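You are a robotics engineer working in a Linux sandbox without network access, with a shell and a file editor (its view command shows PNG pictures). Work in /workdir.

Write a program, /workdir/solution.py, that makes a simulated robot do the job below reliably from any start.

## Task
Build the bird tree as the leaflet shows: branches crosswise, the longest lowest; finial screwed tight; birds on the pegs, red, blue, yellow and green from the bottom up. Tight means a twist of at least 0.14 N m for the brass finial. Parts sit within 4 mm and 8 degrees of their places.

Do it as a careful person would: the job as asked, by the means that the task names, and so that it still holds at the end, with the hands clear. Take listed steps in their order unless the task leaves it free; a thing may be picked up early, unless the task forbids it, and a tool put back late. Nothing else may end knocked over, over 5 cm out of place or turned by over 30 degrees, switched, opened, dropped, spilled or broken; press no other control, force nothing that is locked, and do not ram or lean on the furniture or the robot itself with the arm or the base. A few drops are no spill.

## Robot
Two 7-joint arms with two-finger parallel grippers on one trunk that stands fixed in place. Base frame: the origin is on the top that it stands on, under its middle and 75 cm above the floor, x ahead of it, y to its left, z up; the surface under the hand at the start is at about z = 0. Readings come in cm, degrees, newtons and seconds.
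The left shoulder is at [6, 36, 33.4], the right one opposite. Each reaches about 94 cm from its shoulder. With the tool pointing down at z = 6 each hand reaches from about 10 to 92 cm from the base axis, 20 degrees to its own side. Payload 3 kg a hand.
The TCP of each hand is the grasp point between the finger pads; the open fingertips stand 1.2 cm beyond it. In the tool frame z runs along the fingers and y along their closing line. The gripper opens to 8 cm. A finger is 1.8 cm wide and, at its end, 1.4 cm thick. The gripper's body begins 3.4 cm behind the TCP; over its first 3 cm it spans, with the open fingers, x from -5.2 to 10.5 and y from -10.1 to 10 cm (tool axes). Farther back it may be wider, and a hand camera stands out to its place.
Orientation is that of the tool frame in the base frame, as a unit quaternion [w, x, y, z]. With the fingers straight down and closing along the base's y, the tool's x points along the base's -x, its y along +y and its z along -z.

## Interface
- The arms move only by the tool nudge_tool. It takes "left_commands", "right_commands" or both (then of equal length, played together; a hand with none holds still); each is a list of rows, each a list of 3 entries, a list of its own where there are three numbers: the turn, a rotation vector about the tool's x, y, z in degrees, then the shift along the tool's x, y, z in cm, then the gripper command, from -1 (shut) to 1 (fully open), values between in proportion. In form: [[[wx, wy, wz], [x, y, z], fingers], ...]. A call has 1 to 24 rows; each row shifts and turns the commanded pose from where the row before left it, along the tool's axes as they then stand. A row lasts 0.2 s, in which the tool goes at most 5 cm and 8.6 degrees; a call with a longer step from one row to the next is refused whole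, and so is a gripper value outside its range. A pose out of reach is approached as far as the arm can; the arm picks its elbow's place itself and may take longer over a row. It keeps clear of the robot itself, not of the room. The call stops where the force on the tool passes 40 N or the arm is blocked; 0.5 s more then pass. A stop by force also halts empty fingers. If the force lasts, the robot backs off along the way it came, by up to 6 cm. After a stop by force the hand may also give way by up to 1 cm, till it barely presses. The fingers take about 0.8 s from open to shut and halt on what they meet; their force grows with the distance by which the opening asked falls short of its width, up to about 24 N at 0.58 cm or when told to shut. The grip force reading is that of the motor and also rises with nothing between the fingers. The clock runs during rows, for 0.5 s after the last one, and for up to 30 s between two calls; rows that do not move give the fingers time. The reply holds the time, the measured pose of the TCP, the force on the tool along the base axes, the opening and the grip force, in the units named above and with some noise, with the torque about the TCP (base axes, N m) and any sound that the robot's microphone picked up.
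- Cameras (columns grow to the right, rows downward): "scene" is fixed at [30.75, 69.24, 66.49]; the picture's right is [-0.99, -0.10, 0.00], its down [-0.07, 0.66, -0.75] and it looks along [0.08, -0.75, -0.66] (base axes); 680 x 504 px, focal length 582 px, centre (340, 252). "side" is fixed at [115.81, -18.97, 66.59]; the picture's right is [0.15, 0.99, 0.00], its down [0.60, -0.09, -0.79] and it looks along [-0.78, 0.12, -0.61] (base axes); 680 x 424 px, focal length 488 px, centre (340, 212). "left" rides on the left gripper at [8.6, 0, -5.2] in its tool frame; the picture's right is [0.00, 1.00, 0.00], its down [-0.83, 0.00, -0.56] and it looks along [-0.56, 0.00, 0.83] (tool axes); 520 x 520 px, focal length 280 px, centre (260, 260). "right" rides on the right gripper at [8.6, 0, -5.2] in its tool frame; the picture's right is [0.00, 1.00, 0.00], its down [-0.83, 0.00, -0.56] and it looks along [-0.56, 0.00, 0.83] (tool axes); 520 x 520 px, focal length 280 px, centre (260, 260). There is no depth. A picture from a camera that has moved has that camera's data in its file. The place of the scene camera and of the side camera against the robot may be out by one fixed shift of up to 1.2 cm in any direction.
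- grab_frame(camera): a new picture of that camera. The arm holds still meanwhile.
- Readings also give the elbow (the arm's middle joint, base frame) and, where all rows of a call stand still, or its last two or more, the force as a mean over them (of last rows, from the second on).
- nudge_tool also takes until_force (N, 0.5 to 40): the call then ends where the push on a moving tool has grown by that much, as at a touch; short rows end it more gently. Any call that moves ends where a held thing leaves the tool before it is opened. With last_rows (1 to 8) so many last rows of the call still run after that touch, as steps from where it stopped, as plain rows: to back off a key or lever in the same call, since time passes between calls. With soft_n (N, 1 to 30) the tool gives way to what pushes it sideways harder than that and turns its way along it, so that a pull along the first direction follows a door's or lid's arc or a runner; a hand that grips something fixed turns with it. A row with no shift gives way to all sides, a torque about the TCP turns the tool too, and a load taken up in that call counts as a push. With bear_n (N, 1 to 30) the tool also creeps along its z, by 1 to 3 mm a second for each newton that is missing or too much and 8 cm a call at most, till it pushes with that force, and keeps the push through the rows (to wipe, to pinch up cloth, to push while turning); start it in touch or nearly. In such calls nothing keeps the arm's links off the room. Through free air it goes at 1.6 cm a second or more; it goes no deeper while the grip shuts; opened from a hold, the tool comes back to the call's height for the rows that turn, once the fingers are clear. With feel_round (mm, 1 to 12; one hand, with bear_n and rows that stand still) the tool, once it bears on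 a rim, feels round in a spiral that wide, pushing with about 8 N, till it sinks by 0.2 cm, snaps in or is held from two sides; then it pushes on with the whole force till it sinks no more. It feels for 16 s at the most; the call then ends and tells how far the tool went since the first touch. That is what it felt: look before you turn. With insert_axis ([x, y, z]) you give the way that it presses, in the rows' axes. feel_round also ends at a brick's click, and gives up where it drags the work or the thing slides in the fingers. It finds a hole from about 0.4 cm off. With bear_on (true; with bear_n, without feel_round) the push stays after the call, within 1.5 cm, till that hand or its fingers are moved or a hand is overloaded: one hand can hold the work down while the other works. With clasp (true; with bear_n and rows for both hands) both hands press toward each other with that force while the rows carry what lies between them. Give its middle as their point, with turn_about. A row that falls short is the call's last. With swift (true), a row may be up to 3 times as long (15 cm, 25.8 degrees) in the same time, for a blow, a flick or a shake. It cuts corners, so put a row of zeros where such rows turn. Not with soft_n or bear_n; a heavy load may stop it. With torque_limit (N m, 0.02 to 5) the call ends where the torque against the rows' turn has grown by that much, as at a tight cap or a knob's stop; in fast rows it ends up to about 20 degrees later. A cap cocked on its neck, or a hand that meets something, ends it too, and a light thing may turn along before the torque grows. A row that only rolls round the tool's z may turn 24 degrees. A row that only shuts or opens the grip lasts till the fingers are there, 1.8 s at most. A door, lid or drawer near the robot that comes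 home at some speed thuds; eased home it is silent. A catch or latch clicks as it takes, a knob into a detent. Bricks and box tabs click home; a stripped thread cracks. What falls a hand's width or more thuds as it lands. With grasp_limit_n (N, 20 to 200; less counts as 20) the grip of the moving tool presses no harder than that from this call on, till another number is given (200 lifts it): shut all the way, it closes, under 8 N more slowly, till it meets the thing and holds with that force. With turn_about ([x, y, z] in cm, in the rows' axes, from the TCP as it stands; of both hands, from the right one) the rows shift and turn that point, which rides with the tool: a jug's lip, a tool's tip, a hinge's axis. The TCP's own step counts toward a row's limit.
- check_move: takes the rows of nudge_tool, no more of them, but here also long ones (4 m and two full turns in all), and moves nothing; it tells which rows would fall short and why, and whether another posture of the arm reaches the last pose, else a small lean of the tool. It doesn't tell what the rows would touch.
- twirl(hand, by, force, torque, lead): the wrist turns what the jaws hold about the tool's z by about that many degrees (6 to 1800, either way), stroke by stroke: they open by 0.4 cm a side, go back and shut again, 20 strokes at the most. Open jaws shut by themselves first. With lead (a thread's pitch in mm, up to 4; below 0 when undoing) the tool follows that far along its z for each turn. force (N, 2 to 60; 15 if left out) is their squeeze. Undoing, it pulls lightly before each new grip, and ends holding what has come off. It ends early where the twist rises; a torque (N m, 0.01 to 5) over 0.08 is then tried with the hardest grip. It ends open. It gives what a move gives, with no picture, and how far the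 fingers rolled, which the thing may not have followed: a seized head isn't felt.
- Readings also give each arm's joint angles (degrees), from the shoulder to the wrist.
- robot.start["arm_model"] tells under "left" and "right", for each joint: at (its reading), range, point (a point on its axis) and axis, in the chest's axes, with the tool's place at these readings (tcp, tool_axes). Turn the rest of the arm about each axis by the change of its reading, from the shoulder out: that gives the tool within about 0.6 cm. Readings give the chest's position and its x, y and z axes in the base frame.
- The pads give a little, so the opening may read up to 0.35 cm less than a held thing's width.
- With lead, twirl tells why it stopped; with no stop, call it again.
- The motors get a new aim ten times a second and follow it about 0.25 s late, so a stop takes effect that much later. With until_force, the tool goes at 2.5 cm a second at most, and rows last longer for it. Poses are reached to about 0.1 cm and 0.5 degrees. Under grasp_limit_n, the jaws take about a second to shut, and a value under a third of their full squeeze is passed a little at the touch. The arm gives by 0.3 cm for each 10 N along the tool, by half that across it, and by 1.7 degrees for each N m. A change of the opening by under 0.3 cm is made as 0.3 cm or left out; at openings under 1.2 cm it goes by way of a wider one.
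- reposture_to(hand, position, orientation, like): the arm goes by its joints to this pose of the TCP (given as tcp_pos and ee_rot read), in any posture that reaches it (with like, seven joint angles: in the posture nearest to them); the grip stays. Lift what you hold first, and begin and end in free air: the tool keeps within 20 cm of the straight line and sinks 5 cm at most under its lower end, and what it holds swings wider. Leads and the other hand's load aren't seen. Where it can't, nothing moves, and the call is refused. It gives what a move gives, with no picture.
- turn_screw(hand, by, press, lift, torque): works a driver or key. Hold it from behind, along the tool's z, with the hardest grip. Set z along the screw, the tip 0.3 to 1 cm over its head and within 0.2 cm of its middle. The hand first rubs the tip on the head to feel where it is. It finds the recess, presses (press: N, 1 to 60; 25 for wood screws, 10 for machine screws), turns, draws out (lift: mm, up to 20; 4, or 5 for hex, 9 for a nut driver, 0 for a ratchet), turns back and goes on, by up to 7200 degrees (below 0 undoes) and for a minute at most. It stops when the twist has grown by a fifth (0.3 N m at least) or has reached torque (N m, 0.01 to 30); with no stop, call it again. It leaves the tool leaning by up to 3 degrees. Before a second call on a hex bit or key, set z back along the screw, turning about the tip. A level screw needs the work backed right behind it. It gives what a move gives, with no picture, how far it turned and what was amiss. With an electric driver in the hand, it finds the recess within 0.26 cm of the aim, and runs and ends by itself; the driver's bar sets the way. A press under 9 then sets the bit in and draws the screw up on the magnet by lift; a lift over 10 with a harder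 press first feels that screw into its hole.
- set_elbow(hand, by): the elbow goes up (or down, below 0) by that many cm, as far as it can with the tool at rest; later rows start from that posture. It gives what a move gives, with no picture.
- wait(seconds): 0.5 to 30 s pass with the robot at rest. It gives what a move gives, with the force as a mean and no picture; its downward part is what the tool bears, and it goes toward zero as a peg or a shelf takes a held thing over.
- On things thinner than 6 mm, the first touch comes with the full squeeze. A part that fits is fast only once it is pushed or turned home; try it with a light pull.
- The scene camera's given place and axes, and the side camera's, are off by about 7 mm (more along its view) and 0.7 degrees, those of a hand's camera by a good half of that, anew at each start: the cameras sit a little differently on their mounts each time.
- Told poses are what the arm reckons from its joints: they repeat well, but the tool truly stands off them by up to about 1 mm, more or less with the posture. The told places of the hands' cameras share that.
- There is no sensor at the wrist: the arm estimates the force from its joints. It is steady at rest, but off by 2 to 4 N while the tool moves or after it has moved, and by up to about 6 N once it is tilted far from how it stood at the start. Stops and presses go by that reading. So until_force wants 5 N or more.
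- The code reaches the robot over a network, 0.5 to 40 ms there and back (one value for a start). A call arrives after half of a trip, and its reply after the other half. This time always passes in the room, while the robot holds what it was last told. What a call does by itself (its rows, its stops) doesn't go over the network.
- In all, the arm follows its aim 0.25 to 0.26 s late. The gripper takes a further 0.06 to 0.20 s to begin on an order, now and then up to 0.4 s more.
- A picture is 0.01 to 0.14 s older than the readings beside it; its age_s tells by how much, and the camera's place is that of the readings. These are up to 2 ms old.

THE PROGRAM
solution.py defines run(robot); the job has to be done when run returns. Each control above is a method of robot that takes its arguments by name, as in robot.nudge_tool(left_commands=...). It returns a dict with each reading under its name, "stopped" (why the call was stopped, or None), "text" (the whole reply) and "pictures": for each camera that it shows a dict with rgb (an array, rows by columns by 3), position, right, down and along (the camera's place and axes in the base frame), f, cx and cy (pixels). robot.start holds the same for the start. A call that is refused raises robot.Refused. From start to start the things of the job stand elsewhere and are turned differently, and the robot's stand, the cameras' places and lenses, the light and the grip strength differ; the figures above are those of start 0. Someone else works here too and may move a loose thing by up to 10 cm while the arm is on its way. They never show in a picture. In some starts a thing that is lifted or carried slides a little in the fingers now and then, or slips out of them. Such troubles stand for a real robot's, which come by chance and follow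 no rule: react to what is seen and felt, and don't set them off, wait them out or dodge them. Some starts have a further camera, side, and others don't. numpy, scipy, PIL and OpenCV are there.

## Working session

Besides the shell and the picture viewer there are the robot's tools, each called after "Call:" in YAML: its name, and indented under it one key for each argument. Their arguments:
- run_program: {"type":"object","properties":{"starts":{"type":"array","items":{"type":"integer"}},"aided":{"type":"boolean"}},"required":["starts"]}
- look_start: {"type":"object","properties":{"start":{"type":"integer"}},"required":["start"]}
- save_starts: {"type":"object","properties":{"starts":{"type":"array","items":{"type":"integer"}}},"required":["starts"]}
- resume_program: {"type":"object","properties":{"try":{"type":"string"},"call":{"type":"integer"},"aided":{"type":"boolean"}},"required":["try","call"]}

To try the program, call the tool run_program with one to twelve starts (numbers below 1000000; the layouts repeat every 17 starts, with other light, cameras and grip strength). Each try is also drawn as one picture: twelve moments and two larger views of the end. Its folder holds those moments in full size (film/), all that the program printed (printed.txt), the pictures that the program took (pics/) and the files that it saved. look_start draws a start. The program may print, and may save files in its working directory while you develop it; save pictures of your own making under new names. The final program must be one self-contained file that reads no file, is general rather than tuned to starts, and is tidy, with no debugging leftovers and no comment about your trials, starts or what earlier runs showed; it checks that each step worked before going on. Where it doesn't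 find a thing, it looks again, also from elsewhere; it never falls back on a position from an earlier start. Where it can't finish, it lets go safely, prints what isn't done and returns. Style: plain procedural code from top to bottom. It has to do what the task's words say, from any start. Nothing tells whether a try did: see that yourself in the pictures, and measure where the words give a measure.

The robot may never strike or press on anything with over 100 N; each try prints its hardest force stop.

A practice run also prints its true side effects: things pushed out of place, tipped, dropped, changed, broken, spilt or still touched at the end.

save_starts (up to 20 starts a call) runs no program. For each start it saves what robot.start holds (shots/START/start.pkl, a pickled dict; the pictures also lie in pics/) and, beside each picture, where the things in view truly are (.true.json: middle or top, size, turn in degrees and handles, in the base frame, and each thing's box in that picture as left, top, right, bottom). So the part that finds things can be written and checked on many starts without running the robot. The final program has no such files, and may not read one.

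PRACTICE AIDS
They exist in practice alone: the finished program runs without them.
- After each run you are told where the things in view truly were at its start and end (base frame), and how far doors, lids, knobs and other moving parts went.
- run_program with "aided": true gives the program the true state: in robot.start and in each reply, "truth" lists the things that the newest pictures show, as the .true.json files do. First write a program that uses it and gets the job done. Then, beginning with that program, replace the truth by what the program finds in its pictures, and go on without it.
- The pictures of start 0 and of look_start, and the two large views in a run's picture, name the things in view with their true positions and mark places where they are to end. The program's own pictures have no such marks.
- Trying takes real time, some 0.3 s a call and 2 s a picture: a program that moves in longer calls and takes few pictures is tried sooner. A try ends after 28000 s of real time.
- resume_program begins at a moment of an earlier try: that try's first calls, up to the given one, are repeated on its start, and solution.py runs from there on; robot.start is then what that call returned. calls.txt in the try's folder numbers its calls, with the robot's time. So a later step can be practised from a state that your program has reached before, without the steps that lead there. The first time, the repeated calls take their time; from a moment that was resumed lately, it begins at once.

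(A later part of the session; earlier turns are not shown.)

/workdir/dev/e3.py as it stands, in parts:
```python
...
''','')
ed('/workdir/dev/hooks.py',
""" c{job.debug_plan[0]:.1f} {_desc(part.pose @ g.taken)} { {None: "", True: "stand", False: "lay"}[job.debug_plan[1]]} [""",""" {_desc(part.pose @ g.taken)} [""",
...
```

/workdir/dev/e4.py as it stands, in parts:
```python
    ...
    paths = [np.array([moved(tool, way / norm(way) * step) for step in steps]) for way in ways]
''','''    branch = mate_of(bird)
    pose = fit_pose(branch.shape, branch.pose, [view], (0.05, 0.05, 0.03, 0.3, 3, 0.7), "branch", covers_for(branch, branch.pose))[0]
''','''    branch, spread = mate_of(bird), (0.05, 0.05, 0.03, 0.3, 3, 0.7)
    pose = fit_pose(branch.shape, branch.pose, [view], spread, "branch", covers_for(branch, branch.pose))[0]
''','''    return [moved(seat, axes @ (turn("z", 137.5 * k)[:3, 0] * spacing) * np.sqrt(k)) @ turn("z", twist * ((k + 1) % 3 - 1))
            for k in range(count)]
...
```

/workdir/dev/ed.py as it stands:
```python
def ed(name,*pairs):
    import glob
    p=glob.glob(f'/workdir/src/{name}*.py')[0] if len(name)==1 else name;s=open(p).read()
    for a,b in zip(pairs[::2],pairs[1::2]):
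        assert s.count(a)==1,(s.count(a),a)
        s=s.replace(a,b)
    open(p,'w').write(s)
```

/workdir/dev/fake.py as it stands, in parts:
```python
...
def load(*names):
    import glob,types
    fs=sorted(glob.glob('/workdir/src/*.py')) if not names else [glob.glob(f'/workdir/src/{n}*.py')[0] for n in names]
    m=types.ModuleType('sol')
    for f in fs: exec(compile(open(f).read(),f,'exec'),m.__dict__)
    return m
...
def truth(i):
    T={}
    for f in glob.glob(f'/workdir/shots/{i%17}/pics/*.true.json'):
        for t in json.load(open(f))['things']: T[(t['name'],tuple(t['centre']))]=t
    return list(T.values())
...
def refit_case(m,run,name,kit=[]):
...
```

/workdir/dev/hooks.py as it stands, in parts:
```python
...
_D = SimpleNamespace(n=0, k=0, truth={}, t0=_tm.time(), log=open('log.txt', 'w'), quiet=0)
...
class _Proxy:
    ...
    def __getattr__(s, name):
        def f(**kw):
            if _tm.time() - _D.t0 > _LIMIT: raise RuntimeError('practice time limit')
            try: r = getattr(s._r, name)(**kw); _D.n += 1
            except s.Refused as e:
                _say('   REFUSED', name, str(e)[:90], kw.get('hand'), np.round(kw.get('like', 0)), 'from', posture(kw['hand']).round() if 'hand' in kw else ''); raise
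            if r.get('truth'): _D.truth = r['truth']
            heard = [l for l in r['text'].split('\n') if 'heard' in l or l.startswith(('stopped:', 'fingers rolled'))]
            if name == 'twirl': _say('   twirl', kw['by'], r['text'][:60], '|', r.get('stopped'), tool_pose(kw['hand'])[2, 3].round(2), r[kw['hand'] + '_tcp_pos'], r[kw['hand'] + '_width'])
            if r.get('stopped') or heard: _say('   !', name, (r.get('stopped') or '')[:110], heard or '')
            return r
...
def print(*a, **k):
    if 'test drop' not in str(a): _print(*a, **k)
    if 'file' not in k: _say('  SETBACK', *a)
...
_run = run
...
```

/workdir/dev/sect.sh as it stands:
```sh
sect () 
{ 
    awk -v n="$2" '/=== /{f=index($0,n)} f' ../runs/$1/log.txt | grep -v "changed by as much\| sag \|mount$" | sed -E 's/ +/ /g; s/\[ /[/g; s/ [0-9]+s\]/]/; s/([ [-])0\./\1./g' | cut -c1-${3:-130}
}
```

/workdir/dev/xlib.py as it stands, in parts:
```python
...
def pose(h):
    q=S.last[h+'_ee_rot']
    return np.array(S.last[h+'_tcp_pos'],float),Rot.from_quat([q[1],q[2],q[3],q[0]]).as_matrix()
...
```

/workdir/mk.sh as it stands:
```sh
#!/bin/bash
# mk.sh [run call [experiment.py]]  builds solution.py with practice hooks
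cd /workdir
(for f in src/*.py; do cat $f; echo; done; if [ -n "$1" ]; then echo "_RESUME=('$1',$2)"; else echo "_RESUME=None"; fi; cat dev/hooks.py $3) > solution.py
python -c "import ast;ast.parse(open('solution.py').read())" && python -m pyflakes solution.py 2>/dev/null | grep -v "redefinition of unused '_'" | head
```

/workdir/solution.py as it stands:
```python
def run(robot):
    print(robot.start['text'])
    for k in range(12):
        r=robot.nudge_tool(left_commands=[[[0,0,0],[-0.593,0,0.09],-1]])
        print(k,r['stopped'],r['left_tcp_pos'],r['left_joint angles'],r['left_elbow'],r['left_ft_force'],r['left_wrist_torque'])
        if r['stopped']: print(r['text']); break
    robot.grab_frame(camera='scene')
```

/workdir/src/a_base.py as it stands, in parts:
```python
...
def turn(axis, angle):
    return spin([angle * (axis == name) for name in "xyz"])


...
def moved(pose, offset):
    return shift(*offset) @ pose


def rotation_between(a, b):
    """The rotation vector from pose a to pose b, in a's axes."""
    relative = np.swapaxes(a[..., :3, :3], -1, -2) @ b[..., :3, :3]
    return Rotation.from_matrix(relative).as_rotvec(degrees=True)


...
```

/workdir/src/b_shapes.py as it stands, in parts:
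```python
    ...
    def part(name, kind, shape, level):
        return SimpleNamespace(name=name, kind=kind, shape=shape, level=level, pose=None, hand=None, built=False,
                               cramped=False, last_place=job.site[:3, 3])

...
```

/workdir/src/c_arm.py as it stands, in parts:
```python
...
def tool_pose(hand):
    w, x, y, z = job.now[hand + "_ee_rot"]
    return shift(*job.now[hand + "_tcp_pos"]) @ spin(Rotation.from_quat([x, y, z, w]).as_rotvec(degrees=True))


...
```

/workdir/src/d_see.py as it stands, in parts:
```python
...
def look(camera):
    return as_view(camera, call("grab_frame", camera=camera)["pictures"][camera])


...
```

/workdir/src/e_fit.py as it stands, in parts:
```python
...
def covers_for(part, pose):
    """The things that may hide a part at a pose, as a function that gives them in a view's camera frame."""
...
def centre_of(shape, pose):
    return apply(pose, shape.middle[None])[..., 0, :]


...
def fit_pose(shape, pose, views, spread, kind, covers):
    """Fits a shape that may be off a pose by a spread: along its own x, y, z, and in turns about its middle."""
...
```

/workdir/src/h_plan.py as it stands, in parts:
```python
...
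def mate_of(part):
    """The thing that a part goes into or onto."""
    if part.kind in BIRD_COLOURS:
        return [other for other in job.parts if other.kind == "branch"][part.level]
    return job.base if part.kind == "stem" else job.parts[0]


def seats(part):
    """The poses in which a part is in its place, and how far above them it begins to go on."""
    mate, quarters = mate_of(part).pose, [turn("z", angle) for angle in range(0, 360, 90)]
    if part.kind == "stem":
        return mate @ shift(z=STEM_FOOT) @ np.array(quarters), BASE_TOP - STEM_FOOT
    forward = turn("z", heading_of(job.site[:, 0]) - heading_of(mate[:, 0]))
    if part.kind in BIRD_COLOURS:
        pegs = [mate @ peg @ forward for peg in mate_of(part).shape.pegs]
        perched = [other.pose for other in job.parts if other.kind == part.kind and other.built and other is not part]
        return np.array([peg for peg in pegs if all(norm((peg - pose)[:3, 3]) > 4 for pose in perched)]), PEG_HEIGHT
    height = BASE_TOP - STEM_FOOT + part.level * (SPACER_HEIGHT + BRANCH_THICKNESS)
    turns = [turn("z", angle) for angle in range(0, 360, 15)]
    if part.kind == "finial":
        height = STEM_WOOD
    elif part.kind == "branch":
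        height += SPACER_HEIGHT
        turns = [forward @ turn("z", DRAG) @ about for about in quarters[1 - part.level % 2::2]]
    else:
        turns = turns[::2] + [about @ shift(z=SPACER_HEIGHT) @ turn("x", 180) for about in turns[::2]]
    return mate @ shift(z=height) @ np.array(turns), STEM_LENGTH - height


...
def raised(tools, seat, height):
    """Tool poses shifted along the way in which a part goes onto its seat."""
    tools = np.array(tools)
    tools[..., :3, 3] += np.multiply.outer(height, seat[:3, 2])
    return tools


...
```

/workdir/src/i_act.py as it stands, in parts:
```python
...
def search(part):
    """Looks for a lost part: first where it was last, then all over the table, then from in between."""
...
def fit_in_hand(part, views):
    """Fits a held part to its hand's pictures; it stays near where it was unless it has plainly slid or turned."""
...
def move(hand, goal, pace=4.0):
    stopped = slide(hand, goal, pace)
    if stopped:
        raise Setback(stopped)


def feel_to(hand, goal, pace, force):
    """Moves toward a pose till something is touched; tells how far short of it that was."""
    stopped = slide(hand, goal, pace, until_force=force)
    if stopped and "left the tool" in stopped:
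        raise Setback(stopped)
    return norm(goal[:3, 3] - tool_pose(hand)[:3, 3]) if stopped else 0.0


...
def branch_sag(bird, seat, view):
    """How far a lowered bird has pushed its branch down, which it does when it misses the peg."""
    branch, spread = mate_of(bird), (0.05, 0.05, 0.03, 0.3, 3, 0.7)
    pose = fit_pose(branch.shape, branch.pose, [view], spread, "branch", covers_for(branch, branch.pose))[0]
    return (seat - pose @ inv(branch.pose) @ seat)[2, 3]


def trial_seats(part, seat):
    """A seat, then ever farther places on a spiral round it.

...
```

```bash
cd /workdir/dev; python - <<'E'
import glob,re
# bird mounts by how the bird lay when it was last picked up
rows=[]
for f in sorted(glob.glob('/workdir/runs/0[12]*/log.txt')):
    L=open(f).read().split('\n');cur=None
    for i,l in enumerate(L):
        m=re.search(r'=== (\w+ \w+ bird).*lean (\d+)',l)
        if '===' in l: cur=None
        if m: cur=dict(name=m[1],lean=int(m[2]),put=0,g=None)
        if not cur: continue
        if 'put_down done' in l: cur['put']+=1
        if 'search done' in l: cur['put']+=10
        if '  grasp ' in l: cur['g']=l.split('grasp ')[1].split('[')[0]
        if '  seat (' in l: cur['s']=l.split('seat ')[1].split('drop')[0]
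        if ('seated True' in l or 'not seen in' in l) and 's' in cur:
            if cur['lean']>20 or cur['put'] or 'not seen' in l: print(f.split('/')[-2],cur['name'],cur['lean'],cur['put'],cur['g'],cur['s'],'OK' if 'True' in l else 'FELL')
            if 'True' in l: cur=None
E
```

```text
014_start1 second blue bird 0 1 right w2.8 g0.3 c2.5 (-8.8 21.9 3.0 h150 t-22 r0)   (8.8 -0.0 14.4 h-149 t-22 r-3)  OK
015_start17 first red bird 0 1 right w2.8 g0.3 c3.0 (10.2 -18.2 2.9 h53 t-22 r0)   (0.4 10.4 10.0 h-141 t-22 r2)  OK
015_start17 second red bird 0 1 left w2.8 g0.3 c2.8 (11.0 -18.0 2.9 h-171 t-30 r0)   (0.1 -10.5 10.1 h143 t-27 r2)  OK
015_start17 first blue bird 93 10 right w2.8 g0.3 c2.6 (-8.9 36.1 3.0 h135 t-30 r0)   (9.0 -0.3 14.1 h159 t-30 r4)  OK
015_start17 first yellow bird 0 1 right w3.5 g1.4 c3.5 (10.8 -18.4 3.4 h-164 t-30 r7)   (-0.6 -6.6 18.7 h90 t-30 r8)  OK
015_start19 first red bird 93 13 right w2.8 g0.3 c2.7 (10.5 21.7 2.9 h113 t-30 r0)   (0.0 -10.6 9.6 h143 t-28 r3)  OK
015_start19 first blue bird 94 1 right w2.8 g0.3 c2.5 (10.5 26.2 3.0 h-26 t-30 r0)   (9.1 -0.0 14.0 h-172 t-30 r-3)  OK
015_start19 second green bird 0 1 right w2.8 g0.3 c2.0 (-3.9 22.2 3.0 h-120 t-30 r0)   (4.9 -0.2 22.8 h-180 t-26 r5)  OK
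015_start20 second red bird 0 1 right w2.8 g0.3 c2.8 (-4.0 26.3 2.9 h-97 t-30 r0)   (0.0 -10.5 10.1 h142 t-29 r-1)  OK
015_start20 first blue bird 35 1 right w2.8 g0.3 c2.9 (-4.1 26.2 3.0 h-28 t-15 r0)   (8.9 -0.3 14.1 h149 t-16 r1)  OK
015_start20 first green bird 93 1 left w3.5 g1.8 c5.3 (-4.4 22.1 3.5 h167 t2 r14)   (-5.2 1.1 22.8 h-89 t-89 r-6)  OK
015_start24 second blue bird 0 1 right w2.8 g0.3 c2.4 (-9.1 34.2 3.0 h-68 t-38 r0)   (8.8 0.0 14.7 h-158 t-34 r-3)  OK
015_start24 first green bird 94 1 right w2.8 g0.3 c2.0 (-8.9 26.0 3.0 h-164 t-22 r0)   (5.0 0.0 22.4 h-165 t-24 r-2)  OK
015_start27 second red bird 0 1 right w2.8 g0.3 c2.7 (-9.2 38.1 2.9 h-38 t-30 r0)   (0.2 -10.4 10.3 h142 t-28 r-2)  OK
015_start27 first yellow bird 106 1 right w3.5 g3.0 c6.8 (-9.1 18.6 2.9 h72 t18 r-1)   (-0.5 -7.0 18.4 h103 t-87 r10)  OK
016_start25 second red bird 0 1 right w2.8 g0.3 c2.3 (10.6 -18.3 2.9 h112 t-30 r0)   (0.2 -10.4 10.4 h142 t-29 r-1)  OK
016_start25 second blue bird 0 1 right w2.8 g0.3 c2.8 (-4.3 38.1 3.0 h-23 t-38 r0)   (8.8 -0.1 14.8 h161 t-32 r1)  OK
016_start26 second red bird 0 2 right w2.8 g0.3 c2.7 (3.8 30.3 2.9 h-67 t-30 r0)   (0.1 -10.3 10.5 h143 t-28 r-1)  OK
016_start26 first green bird 93 1 right w3.5 g1.8 c5.2 (-4.4 22.0 3.5 h147 t2 r-15)   (-5.4 -0.9 22.6 h89 t-89 r8)  OK
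016_start26 second green bird 0 1 left w2.8 g0.3 c2.5 (-3.9 21.9 3.0 h128 t-15 r0)   (4.6 -0.1 23.0 h9 t-20 r0)  OK
016_start29 first blue bird 0 1 left w2.8 g0.3 c2.6 (4.2 26.0 3.0 h165 t-30 r0)   (-9.2 0.3 14.1 h15 t-30 r-0)  OK
016_start29 first yellow bird 107 1 right w3.5 g2.4 c5.0 (5.1 25.6 3.3 h-48 t19 r6)   (-0.5 -7.4 18.1 h96 t-91 r7)  OK
016_start30 first red bird 0 1 right w2.8 g0.3 c2.3 (10.9 -17.9 2.9 h-157 t-30 r0)   (0.6 10.5 10.2 h-143 t-29 r-0)  OK
016_start30 second red bird 0 1 left w2.8 g0.3 c3.0 (10.8 -18.0 2.9 h-172 t-30 r0)   (-0.1 -10.4 10.0 h143 t-29 r1)  OK
016_start30 first blue bird 0 1 left w2.8 g0.3 c3.0 (10.4 -17.9 3.0 h14 t-15 r0)   (9.1 -0.4 13.9 h148 t-16 r-1)  OK
016_start30 first green bird 93 1 right w3.5 g1.8 c4.8 (10.3 -17.7 3.5 h86 t3 r-15)   (-5.3 -0.9 22.7 h90 t-88 r6)  OK
016_start32 second red bird 0 1 right w2.8 g0.3 c2.6 (3.7 18.2 2.9 h-52 t-30 r0)   (0.4 10.3 10.3 h-143 t-28 r1)  OK
016_start33 first red bird 93 0 right w3.5 g2.4 c4.8 (18.1 3.9 2.3 h-21 t10 r8)   (-0.4 11.2 10.1 h-83 t-81 r-7)  OK
016_start33 second blue bird 0 1 right w2.8 g0.3 c2.3 (-9.2 18.1 3.0 h-53 t-38 r0)   (8.8 -0.0 15.0 h-172 t-32 r-2)  OK
016_start33 first yellow bird 25 1 left w3.5 g2.4 c5.5 (-5.8 17.2 3.3 h60 t28 r-7)   (-0.3 7.6 18.7 h-95 t-67 r-9)  OK
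016_start33 second yellow bird 0 1 right w3.5 g1.8 c5.4 (-9.2 19.4 3.8 h180 t7 r-7)   (-0.6 -6.2 19.8 h-90 t3 r-6)  OK
016_start34 first yellow bird 0 1 right w3.5 g1.4 c3.5 (10.7 -18.4 3.4 h-165 t-30 r7)   (-0.6 -6.5 18.7 h89 t-30 r8)  OK
019_start37 first red bird 0 21 right w3.5 g2.0 c4.3 (-5.3 25.1 3.1 h-139 t4 r7)   (-0.2 10.8 10.1 h-83 t-88 r-8)  OK
019_start39 first red bird 0 10 right w2.8 g0.3 c3.4 (-8.6 17.6 3.0 h7 t-30 r0)   (0.4 10.4 10.1 h-151 t-29 r-0)  OK
019_start39 second red bird 0 0 right w3.5 g1.4 c3.7 (-15.2 26.4 2.2 h-167 t-38 r7)   (-0.7 -10.2 11.0 h91 t-33 r8)  FELL
020_start53 first red bird 93 11 right w3.5 g2.4 (5.7 18.6 3.3 h-48 t-35 r-7)  (-0.5 -11.0 10.5 h-83 t59 r-9)  FELL
020_start58 second blue bird 0 1 right w2.8 g0.3 (-9.0 34.3 2.9 h-92 t-22 r0)  (8.7 0.1 14.9 h-149 t-18 r-3)  OK
020_start58 first green bird 94 1 right w2.8 g0.3 (-9.0 26.1 3.0 h-163 t-22 r0)  (5.1 0.1 22.5 h-165 t-23 r-1)  OK
020_start59 second red bird 0 1 right w2.8 g0.3 (10.6 -18.3 2.9 h112 t-30 r0)  (0.1 -10.3 10.3 h143 t-28 r-1)  OK
020_start59 second blue bird 0 1 right w2.8 g0.3 (-4.2 38.1 3.0 h-23 t-38 r0)  (8.8 0.0 14.9 h159 t-32 r2)  OK
020_start65 first green bird 93 1 left w2.8 g0.3 (-4.0 22.2 2.9 h130 t26 r-0)  (-5.0 0.4 22.5 h-15 t-66 r0)  OK
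020_start65 second green bird 93 2 right w2.8 g0.3 (-4.1 22.3 3.0 h-84 t-15 r0)  (4.7 0.1 22.8 h-23 t-18 r-2)  OK
020_start67 first red bird 92 0 right w3.5 g2.4 (18.2 3.8 2.3 h-21 t11 r8)  (-0.3 11.4 10.3 h-83 t-80 r-8)  OK
020_start67 second blue bird 0 1 right w2.8 g0.3 (-4.0 30.2 3.0 h-90 t-22 r0)  (9.0 -0.0 14.7 h-149 t-20 r-1)  OK
020_start67 first yellow bird 24 2 right w3.5 g1.8 (-3.6 29.8 3.5 h-3 t3 r15)  (-0.2 7.4 18.2 h-89 t-89 r-10)  OK
020_start67 second yellow bird 0 1 right w2.8 g0.3 (-3.6 30.0 2.9 h174 t-38 r0)  (0.4 -6.4 18.8 h144 t-34 r-1)  OK
020_start68 second yellow bird 0 11 right w3.5 g1.4 (10.8 -18.4 3.4 h-165 t-30 r7)  (-0.5 -6.4 19.3 h90 t-25 r8)  OK
020_start81 first red bird 0 1 right w2.8 g0.3 (10.8 -17.9 2.9 h-156 t-30 r0)  (0.4 10.5 10.0 h-143 t-29 r-0)  OK
020_start81 first blue bird 0 1 left w2.8 g0.3 (10.5 -18.0 3.0 h44 t-15 r0)  (9.0 -0.3 14.0 h149 t-16 r-0)  OK
020_start81 first green bird 93 1 right w3.5 g1.8 (10.4 -17.5 3.5 h86 t3 r-15)  (-5.5 -0.7 22.7 h90 t-87 r7)  OK
```

```bash
cd /workdir/dev; grep "=== first red" ../runs/020_start{59,81,67}/log.txt; cat > x_feel.py <<'E'
def experiment():
    g = globals(); f = g['thread_on']
    def thread(part, seat, drop):
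        hand, (poses, entry) = part.hand, seats(part)
        axis, branch = poses[0], mate_of(part)
        level = (branch.seat @ inv(branch.pose) @ seat)[2, 3]
        radial = (branch.pose - seat)[:3, 3] * (1, 1, 0); r = norm(radial); radial /= r
        for off in (-0.45, 0):
            aim = moved(seat, off * radial) @ inv(part.in_hand)
            move(hand, raised(aim, axis, entry + 0.4), 1.0)
            F0 = np.array(job.now[hand + '_ft_force'])
            short = feel_to(hand, raised(aim, axis, level - seat[2, 3] - 1.5), 0.15, 5)
            h = (tool_pose(hand) @ part.in_hand)[2, 3] - level
            F = np.array(job.now[hand + '_ft_force']) - F0
            P = part.in_hand; v = look(hand); q = fit_in_hand(part, [v])
            T = _D.truth.get('things', []) if isinstance(_D.truth, dict) else _D.truth
            print(f'X {part.name} w{part.width} r{r:.1f} up{seat[2,3]-level:.2f} off{off} stop {h:.2f} short {short:.2f} F{F} slid {norm(centre_of(part.shape, part.in_hand) - centre_of(part.shape, P)):.2f} turned {norm(rotation_between(P, part.in_hand)):.1f}',
                  [(t['name'][:7], t['tilt']) for t in T if 'branch' in t['name'] and abs(t['centre'][2] - branch.pose[2, 3] - 0.9) < 1 or 'stem' in t['name'] or 'base' in t['name']])
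            if norm(rotation_between(P, part.in_hand)) < 4: part.in_hand = P
            move(hand, raised(aim, axis, entry + 0.4 if off else 0.0), 1.0)
    g['thread_on'] = thread
    _run(None)
E
n=$(grep "=== first red" ../runs/020_start59/log.txt | sed -E 's/^\[([0-9]+).*/\1/'); echo $n; ../mk.sh 020_start59 $n dev/x_feel.py
```

```text
../runs/020_start59/log.txt:[362 696s] === first red bird [-15.69  26.41   0.  ] lean 0 real 1538
../runs/020_start81/log.txt:[374 742s] === first red bird [ 4.39 16.33  1.2 ] lean 0 real 1528
../runs/020_start67/log.txt:[599 970s] === first red bird [16.22  4.71  1.53] lean 92 real 1677
362
```

Call:
resume_program:
  try: "020_start59"
  call: 362
  aided: true

```text
start 59: the program ran to its end; ended at 1284 s after 391 calls; force stops 0; side effects: none; picture: runs/022_start59/film.png
truly, at the start (base frame, cm): square tree stem middle [41.7, -44.0, 2.5], turned -102.0 degrees; wooden spacer middle [65.2, -5.1, 2.8], turned -163.0 degrees; perching bird middle [67.4, -11.1, 1.9], turned 37.0 degrees; perching bird middle [36.5, 9.1, 1.9], turned 129.0 degrees; perching bird middle [52.3, 24.7, 3.1], turned -172.0 degrees; wooden spacer middle [65.8, 0.8, 2.8], turned -80.0 degrees; long branch middle [52.3, -41.5, 2.2], turned 90.0 degrees; perching bird middle [59.7, -1.7, 3.1], turned -102.0 degrees; longest branch middle [47.0, -47.0, 2.2], turned 90.0 degrees; wooden spacer middle [61.9, 15.0, 2.8], turned -156.0 degrees; perching bird middle [43.7, 3.3, 3.1], turned 41.0 degrees; perching bird middle [63.0, 22.2, 3.1], turned 112.0 degrees; perching bird middle [43.6, 9.6, 3.1], turned 79.0 degrees; wooden spacer middle [56.4, 18.7, 2.8], turned 86.0 degrees; shortest branch middle [65.8, -28.1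, 2.2], turned 145.0 degrees; perching bird middle [57.1, 9.5, 3.1], turned -69.0 degrees
truly, at the end (base frame, cm): square tree stem middle [52.4, -17.0, 11.8], turned -90.0 degrees; wooden spacer middle [52.4, -17.0, 14.0], turned -164.0 degrees; perching bird middle [52.0, -27.2, 10.0], turned 92.0 degrees; perching bird middle [52.1, -6.6, 10.0], turned 94.0 degrees; perching bird middle [43.2, -17.0, 14.2], turned 99.0 degrees; wooden spacer middle [52.4, -16.9, 18.1], turned -111.0 degrees; long branch middle [52.4, -17.0, 12.3], turned 180.0 degrees; perching bird middle [60.8, -16.9, 14.2], turned 90.0 degrees; longest branch middle [52.5, -17.0, 8.1], turned -90.0 degrees; wooden spacer middle [52.5, -17.0, 9.8], turned -93.0 degrees; perching bird middle [52.0, -10.7, 18.4], turned 94.0 degrees; perching bird middle [52.4, -20.2, 17.9], turned -167.0 degrees; perching bird middle [43.6, 9.6, 3.1], turned 79.0 degrees; wooden spacer middle [52.5, -17.0, 5.6], turned 33.0 degrees; shortest branch middle [52.3, -17.0, 20.7], turned -180.0 degrees; perching bird middle [57.1, 9.4, 3.1], turned -69.0 degrees
X first red bird w3.5 r10.4 up0.00 off-0.45 stop -0.52 short 0.99 F[0.3 1.3 0.7] slid 0.01 turned 0.6 [('square ', 2), ('longest', 9)]
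X first red bird w3.5 r10.4 up0.00 off0 stop -1.25 short 0.29 F[ 0.4 -0.6  3. ] slid 0.02 turned 0.5 [('square ', 2), ('longest', 10)]
X second red bird w2.75 r10.3 up0.50 off-0.45 stop -1.01 short 0.51 F[-1.1  0.2  2.2] slid 0.01 turned 0.5 [('square ', 2), ('longest', 8)]
X second red bird w2.75 r10.3 up0.50 off0 stop -1.16 short 0.34 F[-1.3 -1.1 -0.3] slid 0.01 turned 0.8 [('square ', 1), ('longest', 9)]
X first blue bird w2.75 r8.9 up-0.13 off-0.45 stop -0.16 short 1.34 F[-0.3 -0.4 -1.6] slid 0.02 turned 0.2 [('square ', 2), ('long br', 6)]
X first blue bird w2.75 r8.9 up-0.13 off0 stop -1.10 short 0.40 F[0.4 1.7 2.6] slid 0.01 turned 0.6 [('square ', 1), ('long br', 10)]
X second blue bird w2.75 r8.8 up0.43 off-0.45 stop -0.72 short 0.77 F[-1.4  0.3  2.7] slid 0.03 turned 0.8 [('square ', 3), ('long br', 7)]
X second blue bird w2.75 r8.8 up0.43 off0 stop -0.97 short 0.53 F[3.2 1.  4.1] slid 0.01 turned 3.5 [('square ', 1), ('long br', 10)]
X first yellow bird w3.5 r6.4 up-0.08 off-0.45 stop 0.16 short 1.67 F[2.4 0.4 0.4] slid 0.00 turned 0.1 [('square ', 1)]
X first yellow bird w3.5 r6.4 up-0.08 off0 stop -0.53 short 0.96 F[-1.1 -0.7  2.7] slid 0.02 turned 0.4 [('square ', 1)]
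X second yellow bird w3.5 r6.3 up0.71 off-0.45 stop -0.34 short 1.15 F[-0.6 -2.5  1.2] slid 0.00 turned 0.0 [('square ', 1)]
X second yellow bird w3.5 r6.3 up0.71 off0 stop 0.28 short 1.78 F[-0.4  1.   0.3] slid 0.07 turned 0.6 [('square ', 1)]
second yellow bird: it is not seen in its place
X second yellow bird w3.5 r6.3 up0.56 off-0.45 stop -0.09 short 1.40 F[0.3 1.2 3.4] slid 0.01 turned 0.7 [('square ', 1)]
X second yellow bird w3.5 r6.3 up0.56 off0 stop 0.57 short 2.07 F[0.6 4.5 2.8] slid 0.02 turned 1.2 [('square ', 1)]
second yellow bird: it is not seen in its place
Giving up: the second yellow bird was not found.
Not done: second yellow bird, first green bird, second green bird.
```

```bash
cd /workdir/dev; PYTHONPATH=. python - <<'E'
from ed import ed
ed('i','''    branch, spread = mate_of(bird), (0.05, 0.05, 0.03, 0.3, 3, 0.7)
    pose = fit_pose(branch.shape, branch.pose, [view], spread, "branch", covers_for(branch, branch.pose))[0]
    return (seat - pose @ inv(branch.pose) @ seat)[2, 3]
''','''    branch, spread = mate_of(bird), (0.05, 0.05, 0.03, 0.3, 3, 0.7)
    perch, covers = inv(branch.pose) @ seat, covers_for(branch, branch.pose)
    level, pushed = (fit_pose(branch.shape, branch.pose @ turn("y", angle), [view], spread, "branch", covers)
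                     for angle in (0, np.degrees(PEG_HEIGHT / perch[0, 3])))
    pose = pushed[0] if pushed[1] > max(level[1] + 0.06, POOR_MATCH) else level[0]
    return (seat - pose @ perch)[2, 3]
''')
ed('h','''    if part.kind == "finial":
        room[tools[:, :3, 2] @ poses[0, :3, 2] > -0.9985] = -1
''','''    if part.kind == "finial":
        room[tools[:, :3, 2] @ poses[0, :3, 2] > -0.9985] = -1
    elif part.kind in BIRD_COLOURS:
        room[tools[:, 2, 0] < -0.3] = -1  # A low camera judges the distance to the peg poorly.
''')
E
cat > d18.py <<'E'
from fake import *
from multiprocessing import Pool
m=load()
def one(f):
    run,n=f.split('/')[-3],f.split('/')[-1][:4]
    p,V,D=refit_case(m,run,n+'_sag');return run,n,round(m.branch_sag(p,D['seat'],V[0]),2)
if __name__=='__main__':
    R=Pool(2).map(one,sorted(glob.glob('/workdir/runs/*/fits/*_sag.pkl')));print(len(R),[r for r in R if r[2]>0.5])
E
OMP_NUM_THREADS=1 python d18.py; . ./sect.sh; sect 020_start67 "stem" 120 | awk '/=== spacer 1/{exit} {print}' | awk '!/feel/{if(n)print "   ",n,"feels, last:",l; n=0; print} /feel/{n++; l=$0}' | head -40
```

```text
200 [('015_start27', '0628', np.float64(0.55)), ('016_start25', '0448', np.float64(0.58)), ('016_start25', '0452', np.float64(0.58)), ('019_start39', '0667', np.float64(0.56)), ('020_start53', '0396', np.float64(0.9)), ('020_start55', '0431', np.float64(2.42))]
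[59] === stem [-10.79 -37.03 2.38] lean 90 real 205
[59] grasp right w1.2 g1.3 (-10.8 -24.1 2.9 h90 t-10 r-0) [1s]
[64] refit stem q0.76/0.76 moved [-.03 -.05 -.13] rot 1 
[64] grasp right w1.2 g1.0 (-10.8 -27.2 2.8 h90 t-10 r0) [1s]
[64] SETBACK stem: it lies otherwise than it did
[64] grasp right w1.2 g1.0 (-10.8 -27.2 2.8 h90 t-10 r0) [0s]
[69] refit stem q0.77/0.77 moved [.06 -. .12] rot 0 
[69] grasp right w1.2 g1.0 (-10.8 -27.2 2.9 h90 t-10 r0) [1s]
    1 feels, last: [71] feel (-10.8 -27.2 2.9 h90 t-10 r0) short .00 off [-.06 -.04 .07] F [-.4, .4, .8] w2.98
[74] in hand q0.63 w1.12 d[-.05 .01 -.25] r[. .62 -.01] 
[74] seat (-.0 -.3 11.8 h90 t-99 r-0) drop .0
[79] in hand q0.67 w1.12 d[-.06 .05 .11] r[.01 2.65 -.08] 
[79] mate q0.72 d[.09 .03 -.01] r[. . .03] 
[79] seat (0.0 -.4 11.8 h90 t-97 r-0) drop .0
    36 feels, last: [188] feel (-.1 -.7 12.9 h89 t-97 r-0) short .98 off [.01 -.08 .98] F [-1.8, -3.2, 7.8] w1.12
[190] SETBACK stem: it would not go on
[190] seat (0.1 .4 11.8 h-90 t-97 r-0) drop .0
[195] in hand q0.60 w1.12 d[.03 -.05 -.02] r[-.03 -2.28 .21] 
[195] mate q0.92 d[-.09 .01 .02] r[. . -.03] 
[195] seat None
[195] SETBACK stem: it cannot go on as it is held
[195] seat (-.0 -.4 11.8 h90 t-99 r0) drop .0
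[200] in hand q0.54 w1.12 d[-.03 .01 .03] r[-.02 1.27 .13] 
[200] mate q0.69 d[.06 -. -. ] r[. . .1] 
[200] seat (0.0 -.4 11.8 h90 t-98 r0) drop .0
    36 feels, last: [309] feel (-.1 -.7 12.9 h89 t-98 r0) short .92 off [.05 .01 .92] F [-1.5, -3.7, 7.3] w1.12
[311] SETBACK stem: it would not go on
[311] seat None
[311] put_down
    1 feels, last: [315] feel (3.6 29.8 2.9 h-150 t-8 r0) short .00 off [.03 .04 .1 ] F [-.4, .5, 2.6] w1.12
[317] put_down done None 
[317] grasp right w1.2 g0.7 (1.0 28.3 2.7 h-150 t10 r0) [2s]
[322] refit stem q0.80/0.80 moved [.01 .05 -.67] rot 0 
[322] grasp right w1.2 g1.4 (1.1 28.3 2.6 h-150 t0 r0) [0s]
    1 feels, last: [324] feel (1.1 28.3 2.6 h-150 t0 r0) short .00 off [-. -.01 .03] F [-2.3, .6, -.1] w3.02
[327] in hand q0.47 w1.1 d[.1 .02 -.09] r[. -.04 -.02] 
[327] seat (0.1 .8 14.7 h-90 t-90 r-0) drop .0
[332] in hand q0.52 w1.1 d[-.01 .04 .02] r[. .23 .04] 
[332] mate q0.91 d[-.07 -.03 .01] r[. . -.02] 
[332] seat (0.0 .8 14.7 h-90 t-90 r0) drop .0
```

```bash
cd /workdir/dev; grep -n "SETBACK\|TIGHT" ../runs/020_start68/log.txt | head; . ./sect.sh; sect 020_start68 "second yellow" 130 | head -42; cat mc.py | head -50
```

```text
134:[285 445s]   SETBACK 12 cm branch: it lies otherwise than it did
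267:[487 885s]   TIGHT second yellow bird True
269:[491 894s]   SETBACK second yellow bird: the right arm fell short
270:[491 894s]   TIGHT second yellow bird True
272:[495 898s]   SETBACK second yellow bird: the right arm fell short
273:[495 898s]   TIGHT second yellow bird True
275:[495 898s]   SETBACK second yellow bird: there is no room to take it
279:[508 928s]   TIGHT second yellow bird True
356:[655 1125s]   SETBACK The bird tree is built.
[487] === second yellow bird [-15.83 36.11 . ] lean 0 real 1779
[487] TIGHT second yellow bird True
[487] grasp right w2.8 g0.3 (-15.6 36.0 1.8 h160 t-38 r0) [3s]
[491] SETBACK second yellow bird: the right arm fell short
[491] TIGHT second yellow bird True
[491] grasp right w2.8 g0.3 (-15.6 36.0 1.8 h160 t-38 r0) [1s]
[495] SETBACK second yellow bird: the right arm fell short
[495] TIGHT second yellow bird True
[495] no grasp
[495] SETBACK second yellow bird: there is no room to take it
[495] search
[508] find [('second yellow bird', '[-15.78 36.11 . ] ')] [.77, .77] [2s]
[508] search done None 
[508] TIGHT second yellow bird True
[508] grasp right w2.8 g0.3 (-15.5 36.0 1.8 h160 t-38 r0) [1s]
[513] refit second yellow bird q0.76/0.76 moved [-.04 -.04 . ] rot 0 
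[513] grasp right w2.8 g0.3 (-15.6 36.0 1.8 h160 t-38 r0) [1s]
[516] feel (-15.6 36.0 1.8 h160 t-38 r0) short .00 off [.17 -.28 .01] F [1.4, -2.4, 1.8] w4.22
[519] in hand q0.67 w2.52 d[-.01 .02 -.05] r[.94 .86 -1.14] 
[519] seat None
[519] put_down
[524] feel (10.5 -18.3 3.0 h96 t-37 r0) short .00 off [-. .02 -.01] F [3.3, -1.6, 2.0] w2.52
[526] put_down done None 
[526] grasp right w3.5 g1.4 (10.7 -18.4 3.4 h-165 t-15 r7) [3s]
[531] refit second yellow bird q0.78/0.78 moved [-.02 -. . ] rot 0 
[531] grasp right w3.5 g1.4 (10.8 -18.4 3.4 h-165 t-30 r7) [1s]
[533] feel (10.8 -18.4 3.4 h-165 t-30 r7) short .00 off [.01 . -. ] F [.4, -1.4, -.2] w5.33
[536] in hand q0.70 w3.3 d[. .03 -.01] r[1.03 .11 .33] 
[536] seat (-.4 -6.3 19.4 h90 t-25 r8) drop .0
[540] in hand q0.72 w3.3 d[-.03 -. .01] r[.49 .73 -.27] 
[540] mate q0.57 d[.01 -.04 -.08] r[-.43 -.6 .29] 
[540] seat (-.5 -6.4 19.3 h90 t-25 r8) drop .0
[544] feel (-.5 -6.3 19.3 h90 t-25 r8) short .00 off [-.06 .06 -.01] F [1.3, -1.2, 3.0] w3.3
[545] in hand q0.69 w3.3 d[.01 -.01 . ] r[.48 .13 -.06] 
[551] mate q0.51 d[-.08 .02 -.15] r[.09 -4.19 -.4 ] 
[551] seated True q0.71 d[-.01 .07 .09] r[-.5 -.59 -.63] 
from fake import *
import time,re,collections
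np.set_printoptions(precision=1,suppress=True,linewidth=170)
m=load();J=m.job;inv=np.linalg.inv;rng=np.random.default_rng(int(sys.argv[1]));K=m.kit
kit=[];m.kit=lambda: kit or kit.extend(K()) or kit
cks=[]
for f in sorted(glob.glob('../runs/016*/log.txt')):
    cks+=[(f.split('/')[2],int(a)) for a in re.findall(r'\[(\d+) \d+s\] === (?!look)',open(f).read())]
def throw(p,centre,sigma):
    while True:
        xy=centre[:2]+rng.normal(size=2)*sigma;h=rng.uniform(0,360)
        if p.kind in('stem','branch'):
            h=m.long_axis(p,p.pose)[0]+rng.normal()*15;A=m.turn('z',h)@(m.turn('y',90) if p.kind=='stem' else m.turn('x',rng.choice([0,0,0,90,-90])))
            if p.kind=='stem' and A[:3,2]@p.pose[:3,2]<0: A=m.turn('z',180)@A
        else: A=m.turn('z',h)@m.turn('y',rng.choice([0,97 if p.kind in m.BIRD_COLOURS else 90,97 if p.kind in m.BIRD_COLOURS else 90]))@m.turn('z',rng.choice([-1,1])*rng.uniform(50,130) if p.kind in m.BIRD_COLOURS else 0)
        P=m.grounded(p.shape,[np.r_[xy,0]],[A],[0])[0,0];c=m.centre_of(p.shape,P);pts=m.apply(P,p.shape.corners[::3])
        if abs(pts[:,2].min()-m.ground_height(c[None])[0])>.1 or (inv(J.site)@P)[0,3]>20: continue
        B=J.ground[3:]+J.leaflet+[b for o in J.parts if o is not p and o.pose is not None for b in m.part_boxes(o,o.pose)]
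        if m.gaps(np.vstack([pts,m.apply(P,p.shape.point[::5])]),B).min()>0: return P
if __name__=='__main__':
  C=collections.Counter();bad=[];t0=time.time()
  while time.time()-t0<float(sys.argv[3]):
    run,n=cks[rng.integers(len(cks))];p=restore(m,run,n);J.failed=[]
    if p.pose is None or (sys.argv[2]=='peg' and p.kind not in m.BIRD_COLOURS): continue
    for h in m.HANDS: J.now[h+'_joint angles']=J.rest[h]
    p.pose=throw(p,m.seats(p)[0][0][:3,3] if sys.argv[2]=='peg' else m.centre_of(p.shape,p.pose),5 if sys.argv[2]=='peg' else 3)
    q=m.next_to_take(p);r='free' if q is p and not p.cramped else 'neighbour' if q is not p else 'cramped' if m.can_take(p) else 'STUCK'
    k='bird' if p.kind in m.BIRD_COLOURS else p.kind;C[k,r]+=1
    if r=='STUCK': bad.append((run,n,p.pose));print(run[-2:],k,m.centre_of(p.shape,inv(J.site)@p.pose),round(m.lean_of(p.pose)),end=' | ')
  print();print(sorted(C.items()));pickle.dump(bad,open(f'bad_{sys.argv[2]}.pkl','wb'))
```

```bash
cd /workdir/dev; PYTHONPATH=. python - <<'E'
from ed import ed
ed('i','''    branch, spread = mate_of(bird), (0.05, 0.05, 0.03, 0.3, 3, 0.7)
    perch, covers = inv(branch.pose) @ seat, covers_for(branch, branch.pose)
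    level, pushed = (fit_pose(branch.shape, branch.pose @ turn("y", angle), [view], spread, "branch", covers)
                     for angle in (0, np.degrees(PEG_HEIGHT / perch[0, 3])))
''','''    branch = mate_of(bird)
    perch, covers = inv(branch.pose) @ seat, covers_for(branch, branch.pose)
    level, pushed = (fit_pose(branch.shape, branch.pose @ turn("y", angle), [view], (0.05, 0.05, 0.03, 0.3, tilt, 0.7),
                              "branch", covers) for angle, tilt in ((0, 3), (np.degrees(PEG_HEIGHT / perch[0, 3]), 0.7)))
''')
ed('/workdir/dev/hooks.py',"if 'heard' in l or","if 'heard' in l or 'leant' in l or 'struck' in l or")
E
export OMP_NUM_THREADS=1; python d18.py; awk 'length>120' ../src/*.py; (timeout 480 python tp.py -q 0 1 2 3 4 5 6 7 8 > tpa.txt 2>&1 &  timeout 480 python tp.py -q 9 10 11 12 13 14 15 16 > tpb.txt 2>&1; wait); grep -h "set-downs\|NO PLAN\|CRAMP\|NEIGH\|Error" tpa.txt tpb.txt | cut -c1-220
```

```text
200 [('015_start27', '0628', np.float64(0.55)), ('016_start25', '0448', np.float64(0.58)), ('016_start25', '0452', np.float64(0.58)), ('019_start39', '0667', np.float64(0.56)), ('020_start53', '0396', np.float64(0.9))]
                              "branch", covers) for angle, tilt in ((0, 3), (np.degrees(PEG_HEIGHT / perch[0, 3]), 0.7)))
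0 set-downs 1 time 57
1 set-downs 1 time 59
2 set-downs 4 time 79
3 set-downs 1 time 70
4 set-downs 1 time 60
5 set-downs 1 time 62
6 set-downs 2 time 78
9 set-downs 3 time 75
10 set-downs 2 time 65
11 set-downs 2 time 64
12 set-downs 1 time 63
13 set-downs 3 time 70
14 set-downs 3 time 90
```

```bash
cd /workdir/dev; PYTHONPATH=. python - <<'E'
from ed import ed
ed('i','''    level, pushed = (fit_pose(branch.shape, branch.pose @ turn("y", angle), [view], (0.05, 0.05, 0.03, 0.3, tilt, 0.7),
                              "branch", covers) for angle, tilt in ((0, 3), (np.degrees(PEG_HEIGHT / perch[0, 3]), 0.7)))
''','''    level = fit_pose(branch.shape, branch.pose, [view], (0.05, 0.05, 0.03, 0.3, 3, 0.7), "branch", covers)
    tipped = branch.pose @ turn("y", np.degrees(PEG_HEIGHT / perch[0, 3]))
    pushed = fit_pose(branch.shape, tipped, [view], (0.05, 0.05, 0.03, 0.3, 0.7, 0.7), "branch", covers)
''')
E
awk 'length>120' ../src/*.py; sed -i 's/^_LIMIT = .*/_LIMIT = 5400/' hooks.py; ../mk.sh; df -h /workdir | tail -1; du -sh ../runs; cat sm.py
```

```text
/dev/vda        252G   12G   70G  15% /
11G	../runs
"sm.py runprefix: per part, the trials of each mount, put-downs (P), searches (S), pick-ups (g) and setbacks (!)"
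import sys,glob,re
for d in sorted(glob.glob(f'/workdir/runs/{sys.argv[1]}*')):
    out=[];inm=False
    for l in open(d+'/log.txt'):
        b=l.split('] ',1)[-1].strip()
        if b.startswith('==='):
            n=b[4:].split(' [')[0].split(' lost')[0].replace(' cm branch','br').replace('spacer ','sp').replace('first ','1').replace('second ','2').replace(' bird','');out.append([n[:7]]);inm=False
        elif b=='mount': out[-1].append(0);inm=True
        elif b.startswith('feel') and inm: k=max(i for i,x in enumerate(out[-1]) if isinstance(x,int));out[-1][k]+=1
        elif b.startswith('DROP'): out[-1].append('D')
        elif 'test drop' in b or 'tree is built' in b: pass
        elif b=='put_down': out[-1].append('P');inm=False
        elif b=='search': out[-1].append('S');inm=False
        elif b.startswith('grasp'): inm=False
        elif b.startswith('SETBACK') and out: out[-1].append('!')
        elif b.startswith('seated False'): out[-1].append('?')
    print(d.split('/')[-1],' '.join(p[0]+':'+''.join(f'{x},' if isinstance(x,int) and x else '' if x==0 else x for x in p[1:]).rstrip(',')[:30] for p in out))
```

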